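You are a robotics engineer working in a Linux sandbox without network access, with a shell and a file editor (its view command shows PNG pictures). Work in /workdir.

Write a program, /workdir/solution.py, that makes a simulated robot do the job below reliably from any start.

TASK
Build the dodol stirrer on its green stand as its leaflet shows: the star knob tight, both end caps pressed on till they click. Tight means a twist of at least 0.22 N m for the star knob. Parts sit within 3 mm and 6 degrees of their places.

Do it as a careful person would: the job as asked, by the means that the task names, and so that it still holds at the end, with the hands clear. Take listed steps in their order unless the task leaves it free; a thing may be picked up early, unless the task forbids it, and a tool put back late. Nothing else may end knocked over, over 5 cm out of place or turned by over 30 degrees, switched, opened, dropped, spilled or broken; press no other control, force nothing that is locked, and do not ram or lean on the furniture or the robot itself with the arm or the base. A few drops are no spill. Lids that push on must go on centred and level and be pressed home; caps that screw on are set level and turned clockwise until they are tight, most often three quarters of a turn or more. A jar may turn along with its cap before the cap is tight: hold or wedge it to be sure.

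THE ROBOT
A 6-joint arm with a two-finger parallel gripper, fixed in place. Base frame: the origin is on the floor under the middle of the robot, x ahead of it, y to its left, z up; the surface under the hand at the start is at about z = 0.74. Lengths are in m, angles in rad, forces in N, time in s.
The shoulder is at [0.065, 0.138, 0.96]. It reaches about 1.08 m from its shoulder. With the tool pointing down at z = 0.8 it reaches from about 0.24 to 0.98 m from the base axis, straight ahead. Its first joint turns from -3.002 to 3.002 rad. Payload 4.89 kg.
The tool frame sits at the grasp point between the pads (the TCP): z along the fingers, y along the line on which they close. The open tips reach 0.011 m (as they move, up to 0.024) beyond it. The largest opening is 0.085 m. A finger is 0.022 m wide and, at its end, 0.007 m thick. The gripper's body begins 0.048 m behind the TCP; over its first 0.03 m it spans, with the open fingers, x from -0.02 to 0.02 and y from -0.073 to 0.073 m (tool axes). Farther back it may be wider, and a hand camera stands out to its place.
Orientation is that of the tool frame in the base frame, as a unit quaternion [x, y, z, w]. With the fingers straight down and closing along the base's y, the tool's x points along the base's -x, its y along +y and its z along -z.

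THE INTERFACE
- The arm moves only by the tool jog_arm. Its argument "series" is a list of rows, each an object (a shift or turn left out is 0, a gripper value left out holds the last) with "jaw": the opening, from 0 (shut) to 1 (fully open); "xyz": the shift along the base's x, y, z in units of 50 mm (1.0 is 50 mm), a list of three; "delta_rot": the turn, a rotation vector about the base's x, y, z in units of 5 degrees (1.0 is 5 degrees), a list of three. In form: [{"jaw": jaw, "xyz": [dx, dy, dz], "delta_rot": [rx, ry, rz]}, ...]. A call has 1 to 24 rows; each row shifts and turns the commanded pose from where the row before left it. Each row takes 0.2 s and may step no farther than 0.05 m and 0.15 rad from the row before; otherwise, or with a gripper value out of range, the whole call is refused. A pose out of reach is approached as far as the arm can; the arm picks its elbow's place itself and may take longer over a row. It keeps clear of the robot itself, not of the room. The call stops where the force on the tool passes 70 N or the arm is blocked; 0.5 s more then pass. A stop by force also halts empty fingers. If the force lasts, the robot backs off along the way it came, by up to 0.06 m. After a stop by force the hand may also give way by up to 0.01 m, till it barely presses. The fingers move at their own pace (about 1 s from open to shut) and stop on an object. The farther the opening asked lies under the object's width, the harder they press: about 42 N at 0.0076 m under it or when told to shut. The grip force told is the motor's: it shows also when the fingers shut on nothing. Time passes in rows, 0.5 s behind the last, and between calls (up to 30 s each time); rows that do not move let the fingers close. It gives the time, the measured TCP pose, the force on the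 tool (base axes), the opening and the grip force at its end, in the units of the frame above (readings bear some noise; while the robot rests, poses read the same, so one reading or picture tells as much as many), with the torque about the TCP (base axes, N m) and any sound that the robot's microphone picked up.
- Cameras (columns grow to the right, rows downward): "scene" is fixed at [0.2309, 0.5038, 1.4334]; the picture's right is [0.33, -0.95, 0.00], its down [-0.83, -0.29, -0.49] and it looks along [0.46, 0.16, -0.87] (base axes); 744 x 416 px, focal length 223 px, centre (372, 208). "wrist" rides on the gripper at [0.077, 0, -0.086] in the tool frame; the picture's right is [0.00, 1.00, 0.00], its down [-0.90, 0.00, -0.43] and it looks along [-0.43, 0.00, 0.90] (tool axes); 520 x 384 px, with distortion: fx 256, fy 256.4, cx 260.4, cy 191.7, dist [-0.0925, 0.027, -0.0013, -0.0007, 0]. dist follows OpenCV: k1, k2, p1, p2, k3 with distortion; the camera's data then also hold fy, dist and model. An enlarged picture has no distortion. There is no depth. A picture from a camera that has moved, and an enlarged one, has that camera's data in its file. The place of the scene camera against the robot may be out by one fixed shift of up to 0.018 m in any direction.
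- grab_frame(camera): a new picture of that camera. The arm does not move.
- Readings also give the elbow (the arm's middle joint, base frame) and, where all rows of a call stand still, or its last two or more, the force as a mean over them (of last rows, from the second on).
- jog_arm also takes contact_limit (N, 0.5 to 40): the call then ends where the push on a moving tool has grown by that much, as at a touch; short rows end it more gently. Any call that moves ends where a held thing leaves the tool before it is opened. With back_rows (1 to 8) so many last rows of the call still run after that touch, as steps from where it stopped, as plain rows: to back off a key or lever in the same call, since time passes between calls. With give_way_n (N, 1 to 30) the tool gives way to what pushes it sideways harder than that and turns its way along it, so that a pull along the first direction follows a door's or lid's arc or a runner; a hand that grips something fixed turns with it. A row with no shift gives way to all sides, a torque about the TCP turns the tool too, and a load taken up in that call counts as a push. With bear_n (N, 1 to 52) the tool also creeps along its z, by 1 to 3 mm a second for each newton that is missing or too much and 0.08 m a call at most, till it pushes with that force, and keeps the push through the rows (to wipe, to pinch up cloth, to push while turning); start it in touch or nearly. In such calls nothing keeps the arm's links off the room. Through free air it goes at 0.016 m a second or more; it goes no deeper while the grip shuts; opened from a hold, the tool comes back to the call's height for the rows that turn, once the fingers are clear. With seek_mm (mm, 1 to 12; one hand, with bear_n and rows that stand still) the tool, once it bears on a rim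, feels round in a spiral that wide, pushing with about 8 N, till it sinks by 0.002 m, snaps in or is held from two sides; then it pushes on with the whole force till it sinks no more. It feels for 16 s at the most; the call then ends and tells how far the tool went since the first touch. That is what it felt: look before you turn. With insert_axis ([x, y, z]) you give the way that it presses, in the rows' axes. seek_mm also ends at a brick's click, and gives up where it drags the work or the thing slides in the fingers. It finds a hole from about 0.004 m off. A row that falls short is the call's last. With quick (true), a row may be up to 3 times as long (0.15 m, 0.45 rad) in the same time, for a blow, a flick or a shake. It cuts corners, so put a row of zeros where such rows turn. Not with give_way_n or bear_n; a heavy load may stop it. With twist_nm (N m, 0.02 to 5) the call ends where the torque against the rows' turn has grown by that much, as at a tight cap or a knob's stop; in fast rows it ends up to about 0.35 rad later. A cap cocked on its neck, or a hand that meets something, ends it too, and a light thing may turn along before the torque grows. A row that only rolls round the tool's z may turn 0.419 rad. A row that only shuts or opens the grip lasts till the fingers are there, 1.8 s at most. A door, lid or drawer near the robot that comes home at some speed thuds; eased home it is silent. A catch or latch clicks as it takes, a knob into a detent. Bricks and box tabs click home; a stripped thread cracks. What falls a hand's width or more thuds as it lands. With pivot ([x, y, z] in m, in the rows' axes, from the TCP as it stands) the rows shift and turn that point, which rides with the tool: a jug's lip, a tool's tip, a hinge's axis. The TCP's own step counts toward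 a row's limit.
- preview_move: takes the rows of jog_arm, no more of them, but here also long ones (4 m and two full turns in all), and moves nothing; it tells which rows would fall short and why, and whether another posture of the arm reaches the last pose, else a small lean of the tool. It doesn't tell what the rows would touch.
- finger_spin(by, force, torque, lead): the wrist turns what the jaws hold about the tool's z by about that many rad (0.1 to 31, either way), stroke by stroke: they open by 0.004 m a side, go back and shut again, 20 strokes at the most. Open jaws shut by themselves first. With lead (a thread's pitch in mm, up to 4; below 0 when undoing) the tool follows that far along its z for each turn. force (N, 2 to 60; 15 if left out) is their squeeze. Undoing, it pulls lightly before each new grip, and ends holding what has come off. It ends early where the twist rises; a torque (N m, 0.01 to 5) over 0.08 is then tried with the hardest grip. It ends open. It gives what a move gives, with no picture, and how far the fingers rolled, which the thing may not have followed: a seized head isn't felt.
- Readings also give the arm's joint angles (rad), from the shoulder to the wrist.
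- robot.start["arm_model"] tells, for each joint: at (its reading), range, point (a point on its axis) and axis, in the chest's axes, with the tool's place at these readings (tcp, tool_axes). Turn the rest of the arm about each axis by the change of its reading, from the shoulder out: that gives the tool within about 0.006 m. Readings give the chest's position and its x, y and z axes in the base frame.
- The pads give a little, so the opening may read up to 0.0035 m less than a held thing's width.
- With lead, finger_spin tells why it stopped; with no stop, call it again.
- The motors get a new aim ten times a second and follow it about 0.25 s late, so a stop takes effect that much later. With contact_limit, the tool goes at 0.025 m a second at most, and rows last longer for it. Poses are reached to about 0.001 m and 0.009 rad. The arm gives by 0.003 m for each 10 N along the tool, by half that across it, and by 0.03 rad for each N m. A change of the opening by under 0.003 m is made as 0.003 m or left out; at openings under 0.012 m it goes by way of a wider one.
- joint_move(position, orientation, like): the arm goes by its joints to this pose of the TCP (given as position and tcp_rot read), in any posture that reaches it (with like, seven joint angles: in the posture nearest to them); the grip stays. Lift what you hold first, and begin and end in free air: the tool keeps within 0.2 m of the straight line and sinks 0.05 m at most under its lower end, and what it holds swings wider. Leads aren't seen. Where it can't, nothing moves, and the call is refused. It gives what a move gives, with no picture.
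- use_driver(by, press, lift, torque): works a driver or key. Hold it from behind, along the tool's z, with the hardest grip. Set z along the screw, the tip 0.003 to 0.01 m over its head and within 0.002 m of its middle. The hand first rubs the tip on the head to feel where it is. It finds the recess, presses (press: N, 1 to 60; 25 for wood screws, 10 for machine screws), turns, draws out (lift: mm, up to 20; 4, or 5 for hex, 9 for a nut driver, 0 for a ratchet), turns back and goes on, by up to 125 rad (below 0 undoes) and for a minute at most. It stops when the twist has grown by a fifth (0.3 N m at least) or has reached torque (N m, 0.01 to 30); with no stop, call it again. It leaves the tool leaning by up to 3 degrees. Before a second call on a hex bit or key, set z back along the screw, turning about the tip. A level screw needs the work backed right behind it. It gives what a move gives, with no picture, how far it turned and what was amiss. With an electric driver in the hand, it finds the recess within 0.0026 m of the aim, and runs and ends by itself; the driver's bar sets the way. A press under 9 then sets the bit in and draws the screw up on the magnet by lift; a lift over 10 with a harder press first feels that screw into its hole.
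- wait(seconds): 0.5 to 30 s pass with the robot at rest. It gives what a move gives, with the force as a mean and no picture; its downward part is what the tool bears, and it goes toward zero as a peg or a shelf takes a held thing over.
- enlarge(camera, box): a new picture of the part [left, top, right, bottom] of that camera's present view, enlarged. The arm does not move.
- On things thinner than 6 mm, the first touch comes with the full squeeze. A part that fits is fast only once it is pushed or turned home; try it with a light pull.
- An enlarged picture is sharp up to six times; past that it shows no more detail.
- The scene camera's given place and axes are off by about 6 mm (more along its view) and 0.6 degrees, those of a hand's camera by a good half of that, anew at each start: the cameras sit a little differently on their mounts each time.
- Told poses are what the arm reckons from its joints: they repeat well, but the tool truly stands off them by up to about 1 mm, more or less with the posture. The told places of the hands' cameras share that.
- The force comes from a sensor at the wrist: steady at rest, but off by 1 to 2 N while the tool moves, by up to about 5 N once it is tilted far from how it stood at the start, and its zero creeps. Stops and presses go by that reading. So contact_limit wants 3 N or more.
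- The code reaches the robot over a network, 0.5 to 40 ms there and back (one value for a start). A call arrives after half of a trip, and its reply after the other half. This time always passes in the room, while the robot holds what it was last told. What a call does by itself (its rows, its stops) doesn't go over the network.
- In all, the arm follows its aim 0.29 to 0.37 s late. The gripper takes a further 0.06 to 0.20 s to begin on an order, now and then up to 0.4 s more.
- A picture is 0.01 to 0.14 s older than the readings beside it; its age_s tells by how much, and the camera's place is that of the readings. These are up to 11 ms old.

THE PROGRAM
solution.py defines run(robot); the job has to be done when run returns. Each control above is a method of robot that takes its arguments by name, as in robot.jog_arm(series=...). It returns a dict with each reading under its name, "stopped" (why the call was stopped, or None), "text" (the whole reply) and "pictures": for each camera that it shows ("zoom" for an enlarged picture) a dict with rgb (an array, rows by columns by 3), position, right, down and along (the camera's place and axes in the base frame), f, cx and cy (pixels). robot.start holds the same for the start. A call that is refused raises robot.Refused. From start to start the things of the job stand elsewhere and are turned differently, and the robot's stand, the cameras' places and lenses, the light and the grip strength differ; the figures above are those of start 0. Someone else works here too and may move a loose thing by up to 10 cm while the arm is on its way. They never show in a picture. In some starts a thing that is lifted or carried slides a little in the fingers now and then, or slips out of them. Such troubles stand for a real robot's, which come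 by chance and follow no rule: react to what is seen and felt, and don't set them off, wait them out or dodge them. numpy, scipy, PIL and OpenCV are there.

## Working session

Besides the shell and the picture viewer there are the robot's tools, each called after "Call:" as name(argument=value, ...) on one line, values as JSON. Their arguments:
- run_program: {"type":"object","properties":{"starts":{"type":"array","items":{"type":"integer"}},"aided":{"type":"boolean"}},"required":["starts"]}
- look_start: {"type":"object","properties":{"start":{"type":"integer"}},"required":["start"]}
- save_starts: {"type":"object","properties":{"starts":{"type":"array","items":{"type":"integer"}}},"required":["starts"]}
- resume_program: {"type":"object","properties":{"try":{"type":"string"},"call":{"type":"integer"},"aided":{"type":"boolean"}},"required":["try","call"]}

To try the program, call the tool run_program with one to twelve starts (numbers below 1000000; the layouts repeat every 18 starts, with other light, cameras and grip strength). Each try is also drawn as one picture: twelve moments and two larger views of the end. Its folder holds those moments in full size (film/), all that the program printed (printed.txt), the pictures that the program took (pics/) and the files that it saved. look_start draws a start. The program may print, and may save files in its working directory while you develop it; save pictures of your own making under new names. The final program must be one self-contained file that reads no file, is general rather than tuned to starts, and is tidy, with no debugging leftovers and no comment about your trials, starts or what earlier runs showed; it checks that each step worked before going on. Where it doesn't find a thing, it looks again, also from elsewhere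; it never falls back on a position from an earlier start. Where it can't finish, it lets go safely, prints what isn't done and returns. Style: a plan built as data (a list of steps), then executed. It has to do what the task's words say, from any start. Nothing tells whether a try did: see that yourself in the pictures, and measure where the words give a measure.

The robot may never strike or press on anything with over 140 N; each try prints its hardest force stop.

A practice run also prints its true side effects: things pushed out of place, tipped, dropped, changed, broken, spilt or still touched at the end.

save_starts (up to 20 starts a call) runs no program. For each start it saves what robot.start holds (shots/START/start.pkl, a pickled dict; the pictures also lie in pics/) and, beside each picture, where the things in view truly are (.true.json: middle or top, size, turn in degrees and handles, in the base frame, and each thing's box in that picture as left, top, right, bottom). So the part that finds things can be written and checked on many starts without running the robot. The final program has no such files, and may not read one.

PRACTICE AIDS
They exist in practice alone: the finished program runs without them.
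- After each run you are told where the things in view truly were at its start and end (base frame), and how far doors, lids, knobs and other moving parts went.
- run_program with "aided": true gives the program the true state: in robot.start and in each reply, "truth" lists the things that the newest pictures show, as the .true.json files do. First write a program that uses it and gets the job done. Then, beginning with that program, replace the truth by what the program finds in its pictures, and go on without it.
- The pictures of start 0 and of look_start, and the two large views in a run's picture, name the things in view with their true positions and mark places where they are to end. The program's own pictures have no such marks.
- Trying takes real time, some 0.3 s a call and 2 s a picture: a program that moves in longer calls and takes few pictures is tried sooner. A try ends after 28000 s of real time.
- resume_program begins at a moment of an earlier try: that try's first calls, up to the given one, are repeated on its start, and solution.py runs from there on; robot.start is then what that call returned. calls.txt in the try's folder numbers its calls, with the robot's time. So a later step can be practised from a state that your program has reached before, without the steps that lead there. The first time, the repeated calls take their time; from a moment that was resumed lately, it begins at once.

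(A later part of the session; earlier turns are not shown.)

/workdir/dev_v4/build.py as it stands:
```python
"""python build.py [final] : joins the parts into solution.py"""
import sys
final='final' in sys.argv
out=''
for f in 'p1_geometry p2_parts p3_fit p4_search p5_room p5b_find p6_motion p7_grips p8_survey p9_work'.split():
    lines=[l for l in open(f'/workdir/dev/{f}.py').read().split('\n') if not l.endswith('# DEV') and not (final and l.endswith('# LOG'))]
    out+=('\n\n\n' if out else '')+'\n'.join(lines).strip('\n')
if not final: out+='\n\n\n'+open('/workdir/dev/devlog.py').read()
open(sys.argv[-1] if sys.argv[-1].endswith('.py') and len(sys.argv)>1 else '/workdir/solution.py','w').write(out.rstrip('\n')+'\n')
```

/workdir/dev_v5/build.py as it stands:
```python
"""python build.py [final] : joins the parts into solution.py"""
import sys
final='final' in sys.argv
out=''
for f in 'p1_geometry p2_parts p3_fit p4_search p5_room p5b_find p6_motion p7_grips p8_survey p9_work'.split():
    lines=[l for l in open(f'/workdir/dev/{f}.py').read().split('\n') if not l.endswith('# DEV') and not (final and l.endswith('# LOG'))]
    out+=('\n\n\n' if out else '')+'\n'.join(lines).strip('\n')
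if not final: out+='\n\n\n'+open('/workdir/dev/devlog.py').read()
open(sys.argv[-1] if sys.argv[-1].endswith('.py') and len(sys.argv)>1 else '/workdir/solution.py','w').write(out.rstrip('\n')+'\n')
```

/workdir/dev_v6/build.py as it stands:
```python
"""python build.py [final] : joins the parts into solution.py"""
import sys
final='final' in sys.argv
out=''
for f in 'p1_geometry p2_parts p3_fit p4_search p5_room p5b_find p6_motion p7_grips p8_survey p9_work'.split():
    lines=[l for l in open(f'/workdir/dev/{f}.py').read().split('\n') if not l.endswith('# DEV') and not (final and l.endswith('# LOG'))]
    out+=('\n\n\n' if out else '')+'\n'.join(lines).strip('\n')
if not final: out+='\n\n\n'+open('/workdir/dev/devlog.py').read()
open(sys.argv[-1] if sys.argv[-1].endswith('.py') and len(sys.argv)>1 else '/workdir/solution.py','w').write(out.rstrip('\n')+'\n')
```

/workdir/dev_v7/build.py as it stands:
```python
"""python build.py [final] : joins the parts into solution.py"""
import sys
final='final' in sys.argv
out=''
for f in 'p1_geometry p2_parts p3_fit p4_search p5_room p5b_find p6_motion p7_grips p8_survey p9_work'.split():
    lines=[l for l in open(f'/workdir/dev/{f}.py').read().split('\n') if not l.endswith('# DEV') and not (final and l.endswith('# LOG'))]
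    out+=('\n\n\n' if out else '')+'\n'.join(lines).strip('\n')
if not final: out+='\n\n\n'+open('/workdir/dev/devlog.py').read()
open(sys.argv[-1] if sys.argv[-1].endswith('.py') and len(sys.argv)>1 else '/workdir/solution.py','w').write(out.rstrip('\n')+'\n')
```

```bash
cd /workdir/dev; python build.py final; python lint.py /workdir/solution.py; sed -i 's/w.room.side-=3\*MM; w.room.back-=3\*MM/w.room.side=0.5735; w.room.back=0.348/' t51.py; ls -d /workdir/runs/02[01]_* /workdir/runs/018_start1{11,16,25}* /workdir/runs/019_start187 /workdir/runs/017_start1{14,24} > /tmp/all.txt; (timeout 500 python t51.py $(sed -n '1~2p' /tmp/all.txt) > /tmp/a2.txt 2>&1 &) ; timeout 500 python t51.py $(sed -n '2~2p' /tmp/all.txt) > /tmp/b2.txt 2>&1; while pgrep -f t51.py >/dev/null; do sleep 2; done; cat /tmp/a2.txt /tmp/b2.txt | sort -k2 -n | cut -c5-190
```

```text
2706 lines
start216 0 ~stb1 ~pae4 ~pae8 pan0 pat2 pae1 ~pae6 pae1 ~pae6 pae1 gem1 stb0 ~brh5 brh1 lar1 smr1 crk1 yep2 blp2 8 s
start217 1 pan0 pat1 ~pae9 ~pae8 pae1 ~pae7 pae1 ~pae12 ~pae8 pae1 gem1 stb0 brh1 lar1 smr1 crk6 yep2 blp3 10 s
start218 2 ~stb0 ~blp0 ~crk1 ~pae6 ~pae9 pan0 pat2 pae1 ~pae6 pae1 ~pae12 ~pae8 pae1 gem1 stb0 brh1 lar2 smr1 crk1 yep1 blp1 9 s
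start111 3 ~stb0 ~pae1 ~yep1 pan0 pat1 pae1 ~pae6 pae1 ~pae11 ~pae8 pae1 gem1 stb0 brh3 lar1 smr1 crk1 yep1 blp2 6 s
start220 4 ~pae3 ~pae5 pan0 pat2 pae1 pae1 pae1 gem1 stb1 brh1 lar1 smr1 ~crk5 crk1 yep2 blp1 5 s
start203 5 ~stb0 ~pae5 pan0 pat1 pae1 ~pae5 pae1 ~pae9 ~pae8 pae1 gem1 stb0 brh1 lar1 smr1 crk1 yep1 blp1 6 s
start114 6 ~stb0 ~pae8 pan0 pat1 ~pae9 ~pae8 pae1 ~pae6 pae1 ~pae6 pae1 gem1 stb0 brh1 lar1 smr1 crk1 yep2 blp2 12 s
start187 7 ~gem1 ~pae7 ~yep3 pan0 pat2 ~pae6 pae1 ~pae9 ~pae8 pae1 ~pae11 pae3 gem1 ~stb3 stb0 brh1 lar1 smr1 crk1 yep1 blp1 16 s
start116 8 ~blp6 ~pae5 pan0 pat1 pae1 ~pae12 ~pae8 pae1 ~pae12 pae3 gem1 stb0 brh1 lar1 smr1 crk6 yep1 blp5 10 s
start207 9 ~gem1 ~pae5 pan0 ~pat6 pat1 pae1 ~pae9 ~pae8 pae1 ~pae6 pae1 gem1 stb0 brh3 lar1 smr1 crk2 yep1 blp3 11 s
start208 10 ~yep0 ~pae5 pan0 ~pat5 pat0 pae1 ~pae8 ~pae8 pae1 ~pae13 ~pae8 pae1 gem1 stb1 brh1 lar1 smr1 crk1 yep1 blp1 11 s
start227 11 ~pae6 pan0 ~pat4 pat1 ~pae6 pae1 ~pae12 ~pae8 pae1 ~pae12 ~pae8 pae1 gem1 stb0 brh1 lar1 smr2 crk5 yep1 blp2 19 s
start228 12 ~pae7 ~pae4 ~blp2 pan0 pat1 pae1 ~pae6 pae1 ~pae11 ~pae8 pae1 gem5 stb0 brh2 lar1 smr1 crk1 ~yep10 yep7 blp1 12 s
start229 13 ~stb0 ~pae3 ~yep1 ~pae4 pan0 pat2 pae1 pae1 ~pae11 ~pae8 pae1 gem1 stb0 brh3 lar1 smr1 crk3 yep1 blp1 7 s
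start212 14 ~stb0 ~pae7 ~blp2 ~pae8 pan0 pat2 ~pae6 pae1 ~pae6 pae1 ~pae6 pae1 gem1 stb0 brh1 lar1 smr1 crk1 yep1 blp1 8 s
start213 15 ~blp0 ~pae1 pan0 pat2 ~pae10 pae3 ~pae13 pae6 DRAGpad ~pae21 ~pae14 pae3 gem1 stb0 brh1 lar1 smr1 crk1 yep4 blp1 21 s
start124 16 ~stb0 ~yep1 ~pae7 pan0 pat1 ~pae6 pae1 ~pae12 ~pae8 pae1 ~pae12 ~pae8 pae1 gem1 stb0 brh1 lar1 smr2 crk4 yep1 blp2 23 s
start125 17 ~smr0 pan0 pat3 ~pae6 pae1 ~pae11 ~pae8 pae1 ~pae11 pae4 gem1 ~stb4 stb0 brh1 lar1 smr1 crk2 yep1 ~blp6 blp1 12 s
```

```bash
cd /workdir; wc -l solution.py; python dev/lint.py solution.py; head -80 solution.py; ls runs | tail -20
```

```text
2705 solution.py
2706 lines
"""Builds the dodol stirrer on its green stand, following the leaflet."""
import contextlib
import dataclasses
import functools
import itertools
import re

import cv2
import numpy as np
from scipy.spatial import ConvexHull
from scipy.spatial.transform import Rotation

MM = 1e-3
DEG = np.pi / 180
EX, EZ = np.eye(3)[[0, 2]]


# ---------------------------------------------------------------- rigid motions

def unit(v):
    v = np.asarray(v, float)
    return v / (np.linalg.norm(v, axis=-1, keepdims=True) + 1e-12)


def rot(vector):
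    return Rotation.from_rotvec(np.array(vector, float)).as_matrix()


def rotvec(R):
    return Rotation.from_matrix(R[:3, :3]).as_rotvec()


def pose(R=None, p=(0, 0, 0)):
    T = np.eye(4)
    if R is not None:
        T[:3, :3] = R
    T[:3, 3] = p
    return T


def shift(x=0.0, y=0.0, z=0.0):
    return pose(None, (x, y, z))


def spin(angle, p=(0, 0, 0)):
    """A turn about z, placed at p."""
    c, s = np.cos(angle), np.sin(angle)
    return pose(np.array([[c, -s, 0], [s, c, 0], [0, 0, 1]]), p)


def inv(T):
    return pose(T[:3, :3].T, -T[:3, :3].T @ T[:3, 3])


def apply(T, points):
    return np.asarray(points) @ T[:3, :3].T + T[:3, 3]


def moved(T, by):
    return pose(T[:3, :3], T[:3, 3] + by)


def turned(T, vector, about):
    """T turned by a rotation vector about a point."""
    R = rot(vector)
    return pose(R, about - R @ about) @ T


def between(A, B, s):
    turn = rotvec(B[:3, :3] @ A[:3, :3].T)
    return pose(rot(s * turn) @ A[:3, :3], (1 - s) * A[:3, 3] + s * B[:3, 3])


def heading(T):
    return np.arctan2(T[1, 0] - T[0, 1], T[0, 0] + T[1, 1])


def tilt(T):
    return np.arccos(np.clip(T[2, 2], -1, 1))

019_start185
019_start187
019_start190
019_start194
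020_start203
020_start207
020_start208
020_start212
020_start213
020_start216
021_start217
021_start218
021_start220
021_start227
021_start228
021_start229
022_start220
023_start220
024_start220
025_start220
```

Call:
run_program(starts=[237,240,241,242,250,251])

```text
start 237: the program ran to its end; ended at 891 s after 515 calls; force stops 0; side effects: none; picture: runs/026_start237/film.png
truly, at the start (base frame, m): stirrer pan middle [0.17, 0.585, 0.776], turned -150.0 degrees; paddle shaft middle [0.846, 0.352, 0.821], turned -33.0 degrees; stirrer paddle middle [0.526, 0.562, 0.782], turned -104.0 degrees; stirrer paddle middle [0.714, 0.369, 0.754], turned 28.0 degrees; stirrer paddle middle [0.636, 0.498, 0.757], turned -83.0 degrees; gear arm middle [0.334, 0.305, 0.786], turned -114.0 degrees; brass bush middle [0.506, 0.364, 0.753], turned -135.0 degrees; large gear middle [0.505, 0.218, 0.757], turned 176.0 degrees; small gear middle [0.715, 0.102, 0.769], turned 21.0 degrees; crank middle [0.612, 0.316, 0.772], turned 28.0 degrees; star knob middle [0.435, 0.557, 0.763], turned 141.0 degrees; yellow end cap middle [0.413, 0.481, 0.758], turned -98.0 degrees; blue end cap middle [0.74, 0.156, 0.748], turned -37.0 degrees
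truly, at the end (base frame, m): stirrer pan middle [0.457, 0.576, 0.786], turned 135.0 degrees; paddle shaft middle [0.467, 0.565, 0.828], turned -47.0 degrees; stirrer paddle middle [0.471, 0.621, 0.789], turned -105.0 degrees; stirrer paddle middle [0.411, 0.565, 0.789], turned 13.0 degrees; gear arm middle [0.512, 0.52, 0.891], turned -45.0 degrees; large gear middle [0.457, 0.576, 0.881], turned -45.0 degrees; small gear middle [0.498, 0.533, 0.899], turned 60.0 degrees; crank middle [0.485, 0.51, 0.938], turned -120.0 degrees; star knob middle [0.556, 0.476, 0.872], turned 90.0 degrees; yellow end cap middle [0.457, 0.576, 0.9], turned -123.0 degrees; blue end cap middle [0.499, 0.533, 0.936], turned 39.0 degrees; stirrer leaflet middle [0.576, 0.771, 0.873], turned -47.0 degrees
The stirrer is built.

start 240: the program ran to its end; ended at 881 s after 508 calls; force stops 0; side effects: none; picture: runs/026_start240/film.png
truly, at the start (base frame, m): stirrer pan middle [0.465, 0.438, 0.776], turned 121.0 degrees; paddle shaft middle [0.808, -0.225, 0.821], turned -81.0 degrees; stirrer paddle middle [0.782, 0.194, 0.758], turned 93.0 degrees; stirrer paddle middle [0.545, -0.318, 0.754], turned -106.0 degrees; stirrer paddle middle [0.592, 0.0, 0.753], turned -87.0 degrees; gear arm middle [0.433, -0.244, 0.786], turned -86.0 degrees; brass bush middle [0.528, -0.191, 0.759], turned -39.0 degrees; large gear middle [0.421, 0.145, 0.751], turned -147.0 degrees; small gear middle [0.651, -0.108, 0.777], turned -65.0 degrees; crank middle [0.596, -0.316, 0.772], turned 106.0 degrees; star knob middle [0.63, 0.126, 0.763], turned 89.0 degrees; yellow end cap middle [0.562, -0.401, 0.748], turned 128.0 degrees; blue end cap middle [0.738, -0.393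, 0.748], turned 55.0 degrees
truly, at the end (base frame, m): stirrer pan middle [0.68, 0.135, 0.786], turned 89.0 degrees; paddle shaft middle [0.68, 0.12, 0.828], turned -91.0 degrees; stirrer paddle middle [0.681, 0.087, 0.789], turned 89.0 degrees; stirrer paddle middle [0.723, 0.158, 0.789], turned -151.0 degrees; stirrer paddle middle [0.64, 0.159, 0.789], turned 149.0 degrees; gear arm middle [0.68, 0.056, 0.891], turned -90.0 degrees; large gear middle [0.681, 0.135, 0.881], turned -90.0 degrees; small gear middle [0.68, 0.074, 0.899], turned 15.0 degrees; crank middle [0.654, 0.067, 0.938], turned -165.0 degrees; star knob middle [0.68, -0.007, 0.872], turned 51.0 degrees; yellow end cap middle [0.681, 0.134, 0.901], turned -126.0 degrees; blue end cap middle [0.68, 0.074, 0.936], turned 124.0 degrees; stirrer leaflet middle [0.909, 0.182, 0.873], turned -90.0 degrees
The stirrer is built.

start 241: the program ran to its end; ended at 964 s after 560 calls; force stops 0; side effects: none; picture: runs/026_start241/film.png
truly, at the start (base frame, m): stirrer pan middle [0.272, 0.766, 0.776], turned -38.0 degrees; paddle shaft middle [0.845, 0.446, 0.821], turned -39.0 degrees; stirrer paddle middle [0.665, 0.444, 0.754], turned 114.0 degrees; stirrer paddle middle [0.571, 0.703, 0.764], turned -44.0 degrees; stirrer paddle middle [0.845, 0.589, 0.75], turned 83.0 degrees; gear arm middle [0.315, 0.441, 0.786], turned -117.0 degrees; brass bush middle [0.491, 0.344, 0.751], turned 25.0 degrees; large gear middle [0.606, 0.376, 0.759], turned 31.0 degrees; small gear middle [0.655, 0.205, 0.773], turned -174.0 degrees; crank middle [0.777, 0.332, 0.772], turned 162.0 degrees; star knob middle [0.913, 0.308, 0.753], turned -135.0 degrees; yellow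 end cap middle [0.446, 0.503, 0.749], turned 128.0 degrees; blue end cap middle [0.579, 0.188, 0.748], turned 124.0 degrees
truly, at the end (base frame, m): stirrer pan middle [0.492, 0.612, 0.786], turned -45.0 degrees; paddle shaft middle [0.503, 0.602, 0.828], turned -45.0 degrees; stirrer paddle middle [0.505, 0.658, 0.789], turned -106.0 degrees; stirrer paddle middle [0.446, 0.6, 0.789], turned 14.0 degrees; gear arm middle [0.547, 0.556, 0.891], turned -45.0 degrees; large gear middle [0.492, 0.612, 0.881], turned -50.0 degrees; small gear middle [0.534, 0.569, 0.899], turned 160.0 degrees; crank middle [0.525, 0.544, 0.938], turned -110.0 degrees; star knob middle [0.592, 0.511, 0.872], turned -91.0 degrees; yellow end cap middle [0.492, 0.612, 0.9], turned 149.0 degrees; blue end cap middle [0.534, 0.569, 0.936], turned 160.0 degrees; stirrer leaflet middle [0.63, 0.807, 0.873], turned -44.0 degrees
The stirrer is built.

start 242: the program ran to its end; ended at 871 s after 526 calls; force stops 0; side effects: none; picture: runs/026_start242/film.png
truly, at the start (base frame, m): stirrer pan middle [0.643, 0.539, 0.776], turned -92.0 degrees; paddle shaft middle [0.89, -0.231, 0.821], turned 0.0 degrees; stirrer paddle middle [0.68, 0.001, 0.746], turned -76.0 degrees; stirrer paddle middle [0.731, -0.321, 0.746], turned 74.0 degrees; stirrer paddle middle [0.888, 0.048, 0.756], turned 152.0 degrees; gear arm middle [0.606, 0.251, 0.786], turned -122.0 degrees; brass bush middle [0.627, -0.007, 0.751], turned -49.0 degrees; large gear middle [0.519, -0.2, 0.751], turned 77.0 degrees; small gear middle [0.666, -0.138, 0.777], turned 159.0 degrees; crank middle [0.777, 0.034, 0.774], turned -119.0 degrees; star knob middle [0.742, -0.218, 0.761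], turned -178.0 degrees; yellow end cap middle [0.541, 0.061, 0.748], turned 125.0 degrees; blue end cap middle [0.945, 0.126, 0.749], turned 87.0 degrees; stirrer parts board middle [0.81, -0.16, 0.769], turned -90.0 degrees
truly, at the end (base frame, m): stirrer pan middle [0.831, 0.185, 0.786], turned -90.0 degrees; paddle shaft middle [0.831, 0.17, 0.828], turned -90.0 degrees; stirrer paddle middle [0.79, 0.208, 0.789], turned 150.0 degrees; stirrer paddle middle [0.873, 0.209, 0.789], turned -150.0 degrees; stirrer paddle middle [0.831, 0.137, 0.789], turned 90.0 degrees; gear arm middle [0.831, 0.106, 0.891], turned -90.0 degrees; large gear middle [0.831, 0.185, 0.881], turned -180.0 degrees; small gear middle [0.831, 0.125, 0.899], turned 104.0 degrees; crank middle [0.805, 0.118, 0.938], turned -166.0 degrees; star knob middle [0.83, 0.043, 0.872], turned 174.0 degrees; yellow end cap middle [0.831, 0.185, 0.901], turned 151.0 degrees; blue end cap middle [0.831, 0.124, 0.936], turned 93.0 degrees; stirrer leaflet middle [1.054, 0.215, 0.873], turned -90.0 degrees
The stirrer is built.

start 250: the program ran to its end; ended at 1115 s after 728 calls; force stops 0; side effects: none; picture: runs/026_start250/film.png
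truly, at the start (base frame, m): stirrer pan middle [0.221, 0.861, 0.776], turned 37.0 degrees; paddle shaft middle [0.792, 0.488, 0.821], turned -45.0 degrees; stirrer paddle middle [0.819, 0.637, 0.746], turned -165.0 degrees; stirrer paddle middle [0.491, 0.709, 0.756], turned 170.0 degrees; stirrer paddle middle [0.649, 0.678, 0.754], turned 43.0 degrees; gear arm middle [0.317, 0.515, 0.786], turned -94.0 degrees; brass bush middle [0.591, 0.327, 0.759], turned -147.0 degrees; large gear middle [0.519, 0.403, 0.759], turned 38.0 degrees; small gear middle [0.689, 0.209, 0.769], turned -48.0 degrees; crank middle [0.502, 0.57, 0.774], turned 64.0 degrees; star knob middle [0.433, 0.613, 0.763], turned 77.0 degrees; yellow end cap middle [0.559, 0.666, 0.758], turned -13.0 degrees; blue end cap middle [0.769, 0.313, 0.748], turned 70.0 degrees
truly, at the end (base frame, m): stirrer pan middle [0.456, 0.718, 0.786], turned -42.0 degrees; paddle shaft middle [0.467, 0.707, 0.828], turned -45.0 degrees; stirrer paddle middle [0.409, 0.705, 0.789], turned -165.0 degrees; stirrer paddle middle [0.468, 0.764, 0.789], turned -105.0 degrees; gear arm middle [0.512, 0.661, 0.891], turned -45.0 degrees; large gear middle [0.456, 0.718, 0.881], turned 135.0 degrees; small gear middle [0.499, 0.674, 0.899], turned 61.0 degrees; crank middle [0.487, 0.652, 0.938], turned -119.0 degrees; star knob middle [0.556, 0.617, 0.872], turned 43.0 degrees; yellow end cap middle [0.456, 0.718, 0.9], turned -151.0 degrees; blue end cap middle [0.499, 0.674, 0.936], turned 158.0 degrees; stirrer leaflet middle [0.611, 0.894, 0.873], turned -45.0 degrees
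The stirrer is built.

start 251: the program ran to its end; ended at 1049 s after 671 calls; force stops 0; side effects: none; picture: runs/026_start251/film.png
truly, at the start (base frame, m): stirrer pan middle [0.164, 0.736, 0.776], turned 164.0 degrees; paddle shaft middle [0.926, 0.485, 0.813], turned -85.0 degrees; stirrer paddle middle [0.612, 0.36, 0.754], turned 33.0 degrees; stirrer paddle middle [0.785, 0.294, 0.752], turned 103.0 degrees; stirrer paddle middle [0.615, 0.514, 0.755], turned 129.0 degrees; gear arm middle [0.335, 0.464, 0.786], turned -133.0 degrees; brass bush middle [0.678, 0.435, 0.759], turned -140.0 degrees; large gear middle [0.476, 0.221, 0.751], turned -38.0 degrees; small gear middle [0.523, 0.704, 0.779], turned -108.0 degrees; crank middle [0.397, 0.427, 0.764], turned 41.0 degrees; star knob middle [0.8, 0.664, 0.753], turned 88.0 degrees; yellow end cap middle [0.47, 0.472, 0.748], turned 108.0 degrees; blue end cap middle [0.538, 0.339, 0.749], turned -47.0 degrees
truly, at the end (base frame, m): stirrer pan middle [0.491, 0.682, 0.786], turned 135.0 degrees; paddle shaft middle [0.502, 0.672, 0.828], turned -43.0 degrees; stirrer paddle middle [0.445, 0.668, 0.789], turned -164.0 degrees; stirrer paddle middle [0.502, 0.728, 0.789], turned -104.0 degrees; gear arm middle [0.547, 0.626, 0.891], turned -45.0 degrees; large gear middle [0.491, 0.682, 0.881], turned -45.0 degrees; small gear middle [0.534, 0.638, 0.899], turned -121.0 degrees; crank middle [0.521, 0.615, 0.938], turned -121.0 degrees; star knob middle [0.592, 0.582, 0.872], turned 107.0 degrees; yellow end cap middle [0.491, 0.682, 0.9], turned 112.0 degrees; blue end cap middle [0.534, 0.639, 0.936], turned -79.0 degrees; stirrer leaflet middle [0.629, 0.857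, 0.873], turned -45.0 degrees
The stirrer is built.
```

View /workdir/runs/026_start250/film.png

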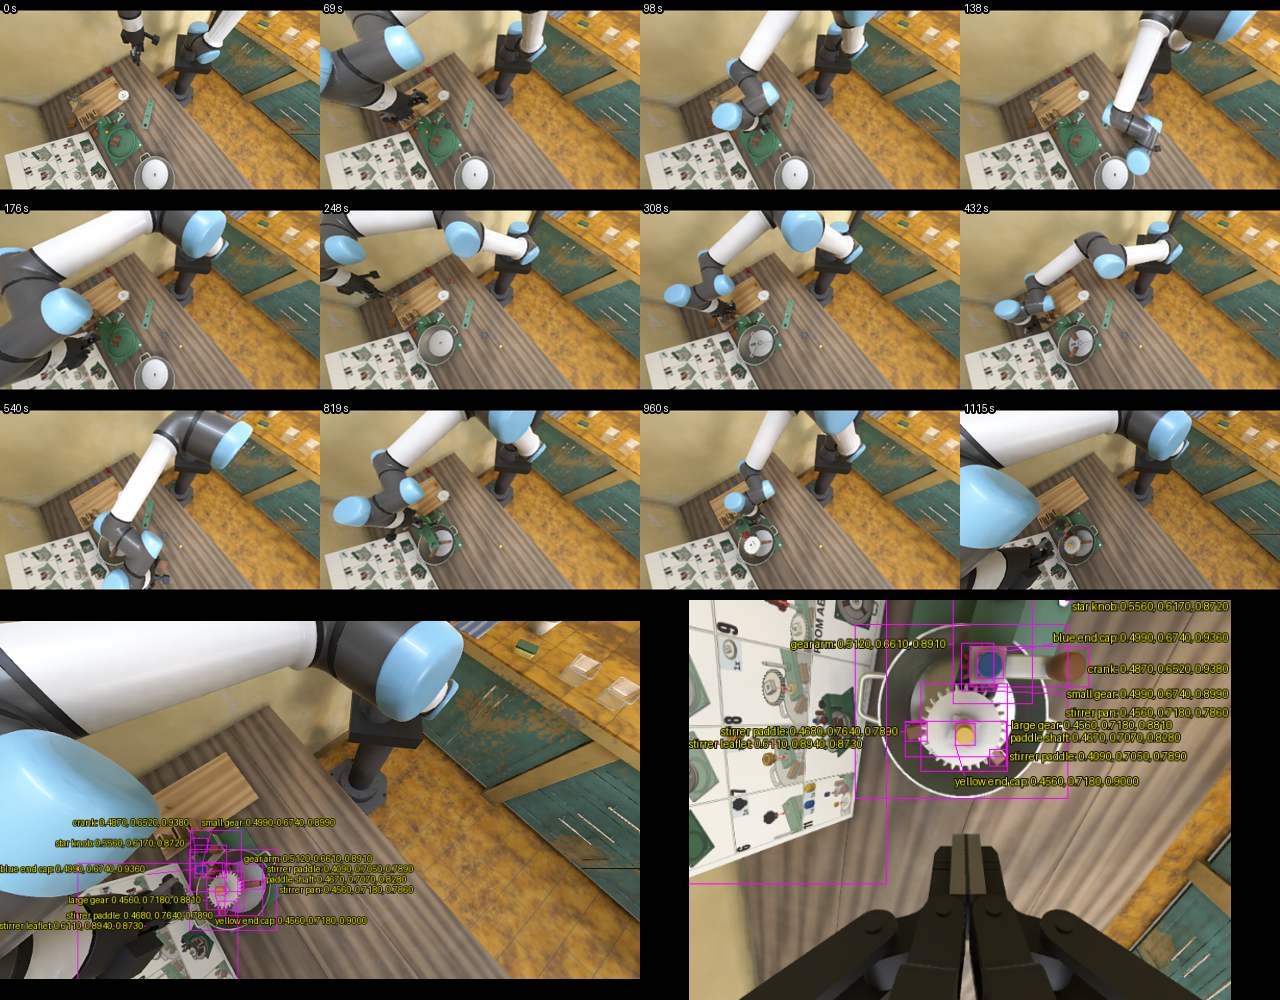

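```bash
cd /workdir; for s in 237 240 241 242 250 251; do echo $s; cat runs/026_start$s/printed.txt; done; head -30 runs/026_start250/calls.txt
```

```text
237
The stirrer is built.
240
The stirrer is built.
241
The stirrer is built.
242
The stirrer is built.
250
The stirrer is built.
251
The stirrer is built.
1 0.0 s enlarge
2 2.7 s jog_arm
3 2.8 s enlarge
4 2.8 s enlarge
5 2.8 s enlarge
6 2.9 s enlarge
7 2.9 s enlarge
8 3.0 s enlarge
9 5.1 s jog_arm
10 5.1 s enlarge
11 5.2 s enlarge
12 5.2 s enlarge
13 5.3 s enlarge
14 5.3 s enlarge
15 5.3 s enlarge
16 7.9 s jog_arm
17 7.9 s enlarge
18 8.0 s enlarge
19 8.0 s enlarge
20 8.0 s enlarge
21 8.1 s enlarge
22 8.1 s enlarge
23 10.1 s jog_arm
24 10.2 s enlarge
25 10.2 s enlarge
26 10.2 s enlarge
27 10.3 s enlarge
28 10.3 s enlarge
29 10.4 s enlarge
30 10.6 s enlarge
```

```bash
cd /workdir; wc -l dev/p9_work.py; sed -n 1,330p dev/p9_work.py
```

```text
645 dev/p9_work.py
from p8_survey import *  # DEV


# ---------------------------------------------------------------- the plan

@dataclasses.dataclass
class Step:
    """One part to fit. Lengths are in mm, angles in degrees from the line that leads from the ring to the post."""
    kind: Kind
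    parent: Kind            # what it goes on
    seat: tuple             # its origin in the parent's frame
    entry: float            # how far above its seat it first meets something
    heading: float = 0.0
    follows: tuple = None   # (kind, ratio): it has to turn that much with another part
    rests: float = 0.0      # how far above its seat it comes to rest before it is made fast
    finish: str = None      # what makes it fast
    thing: Thing = None
    done: bool = False


def leaflet_plan():
    return [
        Step(PAN, STAND, (0, 0, 10), 13),
        Step(SHAFT, PAN, (0, 0, 5), 30),
        *(Step(PADDLE, SHAFT, tuple(SLOT_X * bearing(a * DEG) + 2 * EZ), 49, a, (SHAFT, 1)) for a in (0, 120, -120)),
        Step(ARM, STAND, (0, 0, 105), 27),
        Step(KNOB, STAND, (STUD_X, 0, 118.6), 14.5, rests=8, finish='tighten'),
        Step(BUSH, ARM, (0, 0, 0.5), 57),
        Step(LARGE, SHAFT, (0, 0, 115), 33, 0, (SHAFT, 1)),
        Step(SMALL, ARM, (AXLE_X, 0, 25), 69, 15, (LARGE, -28 / 12)),
        Step(CRANK, SMALL, (0, 0, 44), 24, -75, (SMALL, 1)),
        Step(YELLOW, LARGE, (0, 0, 22), 11, rests=1.3, finish='click'),
        Step(BLUE, ARM, (AXLE_X, 0, 83), 11, rests=1.3, finish='click'),
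    ]


# ---------------------------------------------------------------- doing the work

KNOB_TORQUE, KNOB_PITCH = 0.32, 1.25
# How far a pose may be off in turn about and shift along three axes: the tool's for a held thing, else the base's.
AS_TAKEN = np.array([0.006, 0.01, 0.006, 0.002, 0.0005, 0.0002])
SLIDING = np.array([0.01, 0.08, 0.02, 0.003, 0.0005, 0.003])
ON_SEAT = np.array([1e-6, 1e-6, 0.04, 0.001, 0.001, 1e-6])
BOLTED = np.array([1e-6, 1e-6, 0.001, 0.001, 0.001, 1e-6])
SEATED = np.array([0.015, 0.015, 0.06, 0.0005, 0.0005, 0.003])


class Worker:
    def __init__(self, robot, plan):
        self.driver = Driver(robot)
        self.lookout = Lookout(self.driver)
        self.plan = plan
        self.held = self.grip = self.width = None
        self.free_force = np.zeros(3)

    @property
    def room(self):
        return self.lookout.room

    # ---- where things go

    def step_of(self, kind):
        return next(step for step in self.plan if step.kind is kind)

    def parent_of(self, step):
        return self.room.stand if step.parent is STAND else self.step_of(step.parent).thing

    def seat(self, step):
        """The pose that a step's part is to have, given the parts that are in place."""
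        zero = heading(self.room.frame)
        parent = self.room.stand.T if step.parent is STAND else self.pose_of(self.step_of(step.parent))
        turn = step.heading * DEG
        if step.follows:
            leader = self.step_of(step.follows[0])
            turn += step.follows[1] * wrap(heading(self.pose_of(leader)) - zero - leader.heading * DEG)
        return spin(zero + turn, apply(parent, np.array(step.seat) * MM))

    def pose_of(self, step):
        return step.thing.T if step.thing else self.seat(step)

    def to_come(self):
        """The parts that are still to be fitted, as they will stand."""
        return [Thing(step.kind, self.seat(step)) for step in self.plan if not step.thing]

    def stages(self, thing, space):
        """Makers of the places at which a thing may be put down on its way: upright, then lying in one way after another."""
        kind, room = thing.kind, self.room
        spots = functools.cache(lambda: free_spots(self.lookout.space([thing], self.to_come()), room, kind.shape.radius, 2))

        def upright():
            if kind is not PADDLE:
                return resting_places(kind, space, spots(), np.eye(3))
            return [Place(kind, T, space, 0.05 * drop, drop * MM, entry=49 * MM) for T in room.holders() for drop in (0, 8)
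                    if space.ground(apply(T, np.outer([-0.015, 0, 0.015], EX))).max() < TABLE_Z + 12 * MM]

        return [upright] + [lambda R=R: resting_places(kind, space, spots(), R) for R in lying_attitudes(kind, thing.T)]

    def next_hop(self, thing, step, toll, without=()):
        """How to take a thing towards its seat, or with no step to anywhere out of the way: (cost, number of the grip, place)."""
        space = self.lookout.space([thing, *without])
        start, stages = Place(thing.kind, thing.T, space), self.stages(thing, space)
        if step is None:
            handy = lambda place: space.arm.joints(pose(tool_facing(0, 0), place.T[:3, 3] + 0.17 * EZ)) is not None
            ways = (way_to(start, list(filter(handy, stage())), stages[k + 1:], toll) for k, stage in enumerate(stages))
            return next((way for way in ways if way[1] is not None), (np.inf, None, None))
        goal = Place(step.kind, self.seat(step), space, 0, step.rests * MM, 500 if step.kind is KNOB else 2, step.entry * MM)
        goal.step = step
        return way_to(start, [goal], stages, toll)

    def in_the_way(self):
        """The loose things that lie where the stirrer will stand, or so near that they could hardly be taken later."""
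        pan = self.to_come()[:1]
        footprint, found = Space(self.room, pan), []
        for thing in [thing for thing in self.room.things if thing.loose and thing.kind is not PAN]:
            points = apply(thing.T, thing.kind.shape.cloud()) * [1, 1, 0] + (TABLE_Z + 12 * MM) * EZ
            if np.linalg.norm(points - self.room.frame[:3, 3], axis=1).min() < 0.2:
                now = ease(thing, self.lookout.space([thing]))
                if footprint.gap(points) < 7 or ease(thing, self.lookout.space([thing], pan)) > now + 2:
                    found.append((now, thing))
        return [thing for _, thing in sorted(found, key=lambda entry: entry[0])]

    # ---- taking and carrying

    def load(self):
        return None if self.held is None else apply(self.grip, self.held.kind.shape.cloud(max(4 * MM, self.held.kind.shape.radius / 14)))

    def above(self, tool, space, least, opening):
        """The first pose over a tool pose at which the hand and its load are well clear of everything."""
        best = -np.inf, moved(tool, least * EZ)
        for rise in least + np.arange(0, 0.2, 0.02):
            T = moved(tool, rise * EZ)
            q = self.driver.arm.joints(T, 0.0)
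            if q is not None:
                round_load = 12 if self.held is None else space.gap(apply(T, self.load()), 12)
                gap = min(space.hand_gap(T, opening, 12), space.arm_gap(q), round_load)
                best = max(best, (gap, T), key=lambda option: option[0])
                if gap >= 12:
                    break
        return best[1]

    def go_over(self, tool, least, opening=None):
        space = self.lookout.space([self.held])
        T = self.above(tool, space, least, self.driver.width if opening is None else opening)
        if not self.driver.travel(T, space, self.load(), opening):
            raise Trouble('no free way')
        return T

    def withdraw(self):
        """Raises the hand till it, and what it holds, is in free air."""
        tool = self.driver.tool
        T = self.above(tool, self.lookout.space([self.held]), 0.06, self.driver.width)
        start = moved(tool, 20 * MM * (EZ if self.held else way_out(tool)))
        T = moved(T, (start[:3, 3] - tool[:3, 3]) * [1, 1, 0])
        stopped = self.driver.follow(self.driver.line(tool, start, 7 * MM) + self.driver.line(start, T, 20 * MM))
        if stopped:
            raise Trouble(stopped)

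    def pick(self, thing, choose):
        """Takes a thing with the grip that `choose` gives; returns the place that the grip was chosen for."""
        driver, kind = self.driver, thing.kind
        for _ in range(3):
            planned = thing.T
            _, number, place = choose()
            if number is None:
                raise Blocked(thing)
            grip = grips(kind)[number]
            twin = inv(planned) @ Place(kind, planned, place.space).hold(number)[1]
            note('pick', kind.name, _, 'w', grip.width / MM, 'slant', grip.slant / DEG, 'to', place.T, place.step is not None)  # LOG
            tool = planned @ twin @ grip.T
            over = self.go_over(tool, 0.08, jaw_room(place.space, tool, grip.width)[1])
            self.lookout.observe(thing)
            tool = nearest_twin(kind, thing.T, planned) @ twin @ grip.T
            if apart(kind, thing.T, planned) < 2.5 * MM and strain(place.space, tool, grip.width) < np.inf:
                break
        else:
            raise Trouble(f'no steady view of the {kind.name}')
        top = apply(thing.T, kind.shape.corners)[:, 2].max() if kind not in (PAN, ARM, CRANK) else 0
        rise = max(top - apply(tool, Hand.at(grip.width).extremes)[:, 2].min() + 8 * MM, 30 * MM)
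        if np.linalg.norm((driver.tool - over)[:3, 3]) > 5 * MM:
            self.go_over(tool, 0.08)
        driver.straight(moved(tool, rise * way_out(tool)), 25 * MM)
        if self.lookout.in_sight(thing) > 0.5:
            self.lookout.observe(thing)
        if apart(kind, thing.T, planned) > 5 * MM:
            raise Trouble(f'the {kind.name} has moved')
        thing.T = nearest_twin(kind, thing.T, planned) @ twin
        tool = thing.T @ grip.T
        driver.straight(moved(tool, rise * way_out(tool)))
        stopped = driver.straight(tool, 5 * MM, contact_limit=8)
        short = (driver.tool[:3, 3] - tool[:3, 3]) @ way_out(tool)
        note('down', bool(stopped), (driver.tool[:3, 3] - tool[:3, 3]) / MM)  # LOG
        if short > 3 * MM:
            raise self.fumbled(thing, tool, 'the fingers did not get down')
        if stopped:
            driver.straight(moved(driver.tool, 1.2 * MM * way_out(tool)))
        driver.set_jaws(0.0)
        note('shut', driver.width / MM, driver.reply['grip_force'], reading=True)  # LOG
        if not -(7.5 if kind is KNOB else 4.5) * MM < driver.width - grip.width < 2.5 * MM:
            self.let_go(grip.width, place.space)
            raise self.fumbled(thing, tool, 'the grip was bad')
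        self.held, self.width = thing, driver.width
        self.grip = moved(inv(grip.T), (inv(driver.tool) @ tool)[:3, 3] * [1, 0, 1])
        thing.fitted, thing.level, thing.views, thing.mishaps = False, False, [], 0
        self.withdraw()
        return place

    def drag(self, thing, tool, way):
        """Slides a thing along with the shut fingertips pressed lightly on it."""
        driver = self.driver
        note('drag', thing.kind.name, tool, way / MM)  # LOG
        self.go_over(tool, 0.06, 0.0)
        driver.straight(moved(tool, 8 * MM * EZ), 15 * MM, contact_limit=8)
        free = driver.feel()
        driver.straight(moved(tool, -2 * MM * EZ), 3 * MM, contact_limit=4)
        driver.bear([driver.tool] * 6, 7)
        note('touch', (driver.tool[:3, 3] - tool[:3, 3]) / MM, reading=True)  # LOG
        if driver.tool[2, 3] > tool[2, 3] - 8 * MM:
            driver.bear(driver.line(driver.tool, moved(driver.tool, way), 3 * MM), 7)
            note('dragged', (driver.tool[:3, 3] - tool[:3, 3]) / MM, driver.reply['stopped'], reading=True)  # LOG
        driver.relax(free)
        driver.straight(moved(driver.tool, 20 * MM * EZ), 7 * MM)
        self.withdraw()
        self.look_after(thing, way)

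    def pull(self, thing, tool, width, way):
        """Reaches in round a thing, no further than to a light touch, pinches it and draws it into the open."""
        driver, before = self.driver, moved(tool, way)
        note('pull', thing.kind.name, tool, width / MM, way / MM)  # LOG
        self.go_over(before, 0.06, width + JAW_CLEARANCE)
        if driver.straight(before, 5 * MM, contact_limit=8):
            raise self.fumbled(thing, before, 'the fingers did not get down')
        driver.feel()
        if driver.straight(moved(tool, -7 * MM * unit(way)), 2 * MM, contact_limit=4):
            note('shut', 'touched', (driver.tool[:3, 3] - tool[:3, 3]) @ unit(way) / MM, reading=True)  # LOG
            driver.straight(moved(driver.tool, 2 * MM * unit(way)))
        driver.set_jaws(0.0)
        note('shut', driver.width / MM, (driver.tool[:3, 3] - tool[:3, 3]) / MM, reading=True)  # LOG
        driver.straight(moved(before, MM * EZ), 5 * MM)
        self.let_go(width, self.lookout.space([thing]))
        self.look_after(thing, way)

    def look_after(self, thing, way):
        """Looks whether a thing that was slid along a way has got there."""
        thing.T, thing.views, thing.sure = moved(thing.T, way), [], False
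        if not self.lookout.confirm(thing, []):
            raise Trouble(f'the {thing.kind.name} has not come along')

    def fumbled(self, thing, tool, why):
        """Notes a tool pose at which taking or leaving a thing has failed; gives the trouble."""
        thing.sure, thing.mishaps = False, thing.mishaps + 1
        self.room.mishaps.append(tool)
        return Trouble(f'{why} ({thing.kind.name})')

    def let_go(self, width, space):
        self.driver.set_jaws(jaw_room(space, moved(self.driver.tool, 2 * MM * EZ), width)[1])
        self.held = None
        self.withdraw()

    def check_hold(self, also=()):
        """Looks at the held thing, and at more points, and finds how it sits in the fingers now. Gives the picture."""
        driver, thing = self.driver, self.held
        kind = thing.kind
        if driver.width < self.width - 5 * MM:
            raise Trouble(f'the {kind.name} slipped out of the fingers')
        view = self.lookout.glance([*apply(driver.tool @ self.grip, kind.shape.corners), *also], 6 * MM)
        tool, expected = view.tool, view.tool @ self.grip
        others = self.room.faces_near(apply(expected, kind.shape.middle), kind.shape.radius, [thing])
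        T, support = refine(kind, expected, [view], [1.5, 1, 0.6, 0.45], AS_TAKEN, others, frame=tool)
        guesses = [moved(turned(expected, turn * DEG * tool[:3, 1], tool[:3, 3]), -slide * MM * way_out(tool))
                   for turn in (0, 7, -7, 15, -15) for slide in (0, 4, 8)]
        guesses += [guess @ spin(turn * DEG) for guess in guesses[:3] for turn in (5, -5) if kind in (SHAFT, SMALL)]
        slid, better = best_fit(kind, guesses, [view], [3, 2, 1.2, 0.7, 0.45], SLIDING, others, tool)
        note('hold', kind.name, support, motion(tool, expected, T), 'or', better, motion(tool, expected, slid), driver.width / MM, view=view, show=[(kind, T), (kind, slid)], truth=(kind, T))  # LOG
        thing.T = slid if better > support + 0.1 else T
        self.grip = inv(tool) @ thing.T
        if max(support, better) < 0.25:
            raise Trouble(f'the {kind.name} does not sit right in the fingers')
        return view

    # ---- putting down and fitting

    def put(self, place):
        """Brings the held thing to a place and lets it go there."""
        thing, step = self.held, place.step
        self.check_hold()
        lifted = lambda T: moved(T, (place.drop + MM) * EZ) @ inv(self.grip)
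        twin = inv(place.T) @ min(twins(thing.kind, place.T), key=lambda T: strain(place.space, lifted(T), self.width))
        parent = self.parent_of(step) if step else self.room.one(BOARD) if place.entry else self.room.stand
        from_parent = inv(parent.T) @ place.T
        goal = lambda: (self.seat(step) if step else parent.T @ from_parent) @ twin
        self.go_over(goal() @ inv(self.grip), place.entry + 0.035)
        if place.entry:
            self.insert(goal, place, parent)
        else:
            self.line_up(goal, place, None)
            if self.lower(goal(), place.drop) > place.drop + 5 * MM:
                raise self.fumbled(thing, goal() @ inv(self.grip), 'something was in the way')
        if step and thing.kind is KNOB:
            self.start_thread(goal())
        if step and thing.kind in (LARGE, SMALL, CRANK):
            self.turn_home(step)
        self.driver.relax(self.free_force)
        thing.T = moved(goal() @ inv(twin), (place.drop if step else 0) * EZ)
        self.let_go(self.width, place.space)
        if step:
            self.verify(step, thing)
        else:
            self.lookout.observe(thing)

    def insert(self, goal, place, parent):
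        """Lowers the held thing into its opening. Where it misses or jams, it is lifted and lined up anew."""
        inside = place.entry - 4 * MM
        for attempt in range(4):
            if attempt:
                self.driver.relax(self.free_force)
                self.carry(moved(goal(), (place.entry + 0.02) * EZ), 6 * MM)
            self.line_up(goal, place, parent)
            height = self.lower(goal(), place.drop)
            if height > inside and attempt:
                height = self.seek(goal())
            if height < inside:
                height = self.work_in(goal(), place.drop, height)
            if height < (place.drop + 2 * MM if attempt < 2 else inside):
                return
        raise self.fumbled(self.held, goal() @ inv(self.grip), 'the opening was missed')

    def carry(self, T, step, **options):
        """Moves the held thing straight to a pose, which may be awkward for the arm if the thing has turned in the fingers."""
        tool = T @ inv(self.grip)
        if not self.lookout.space([self.held]).admits_arm(tool):
```

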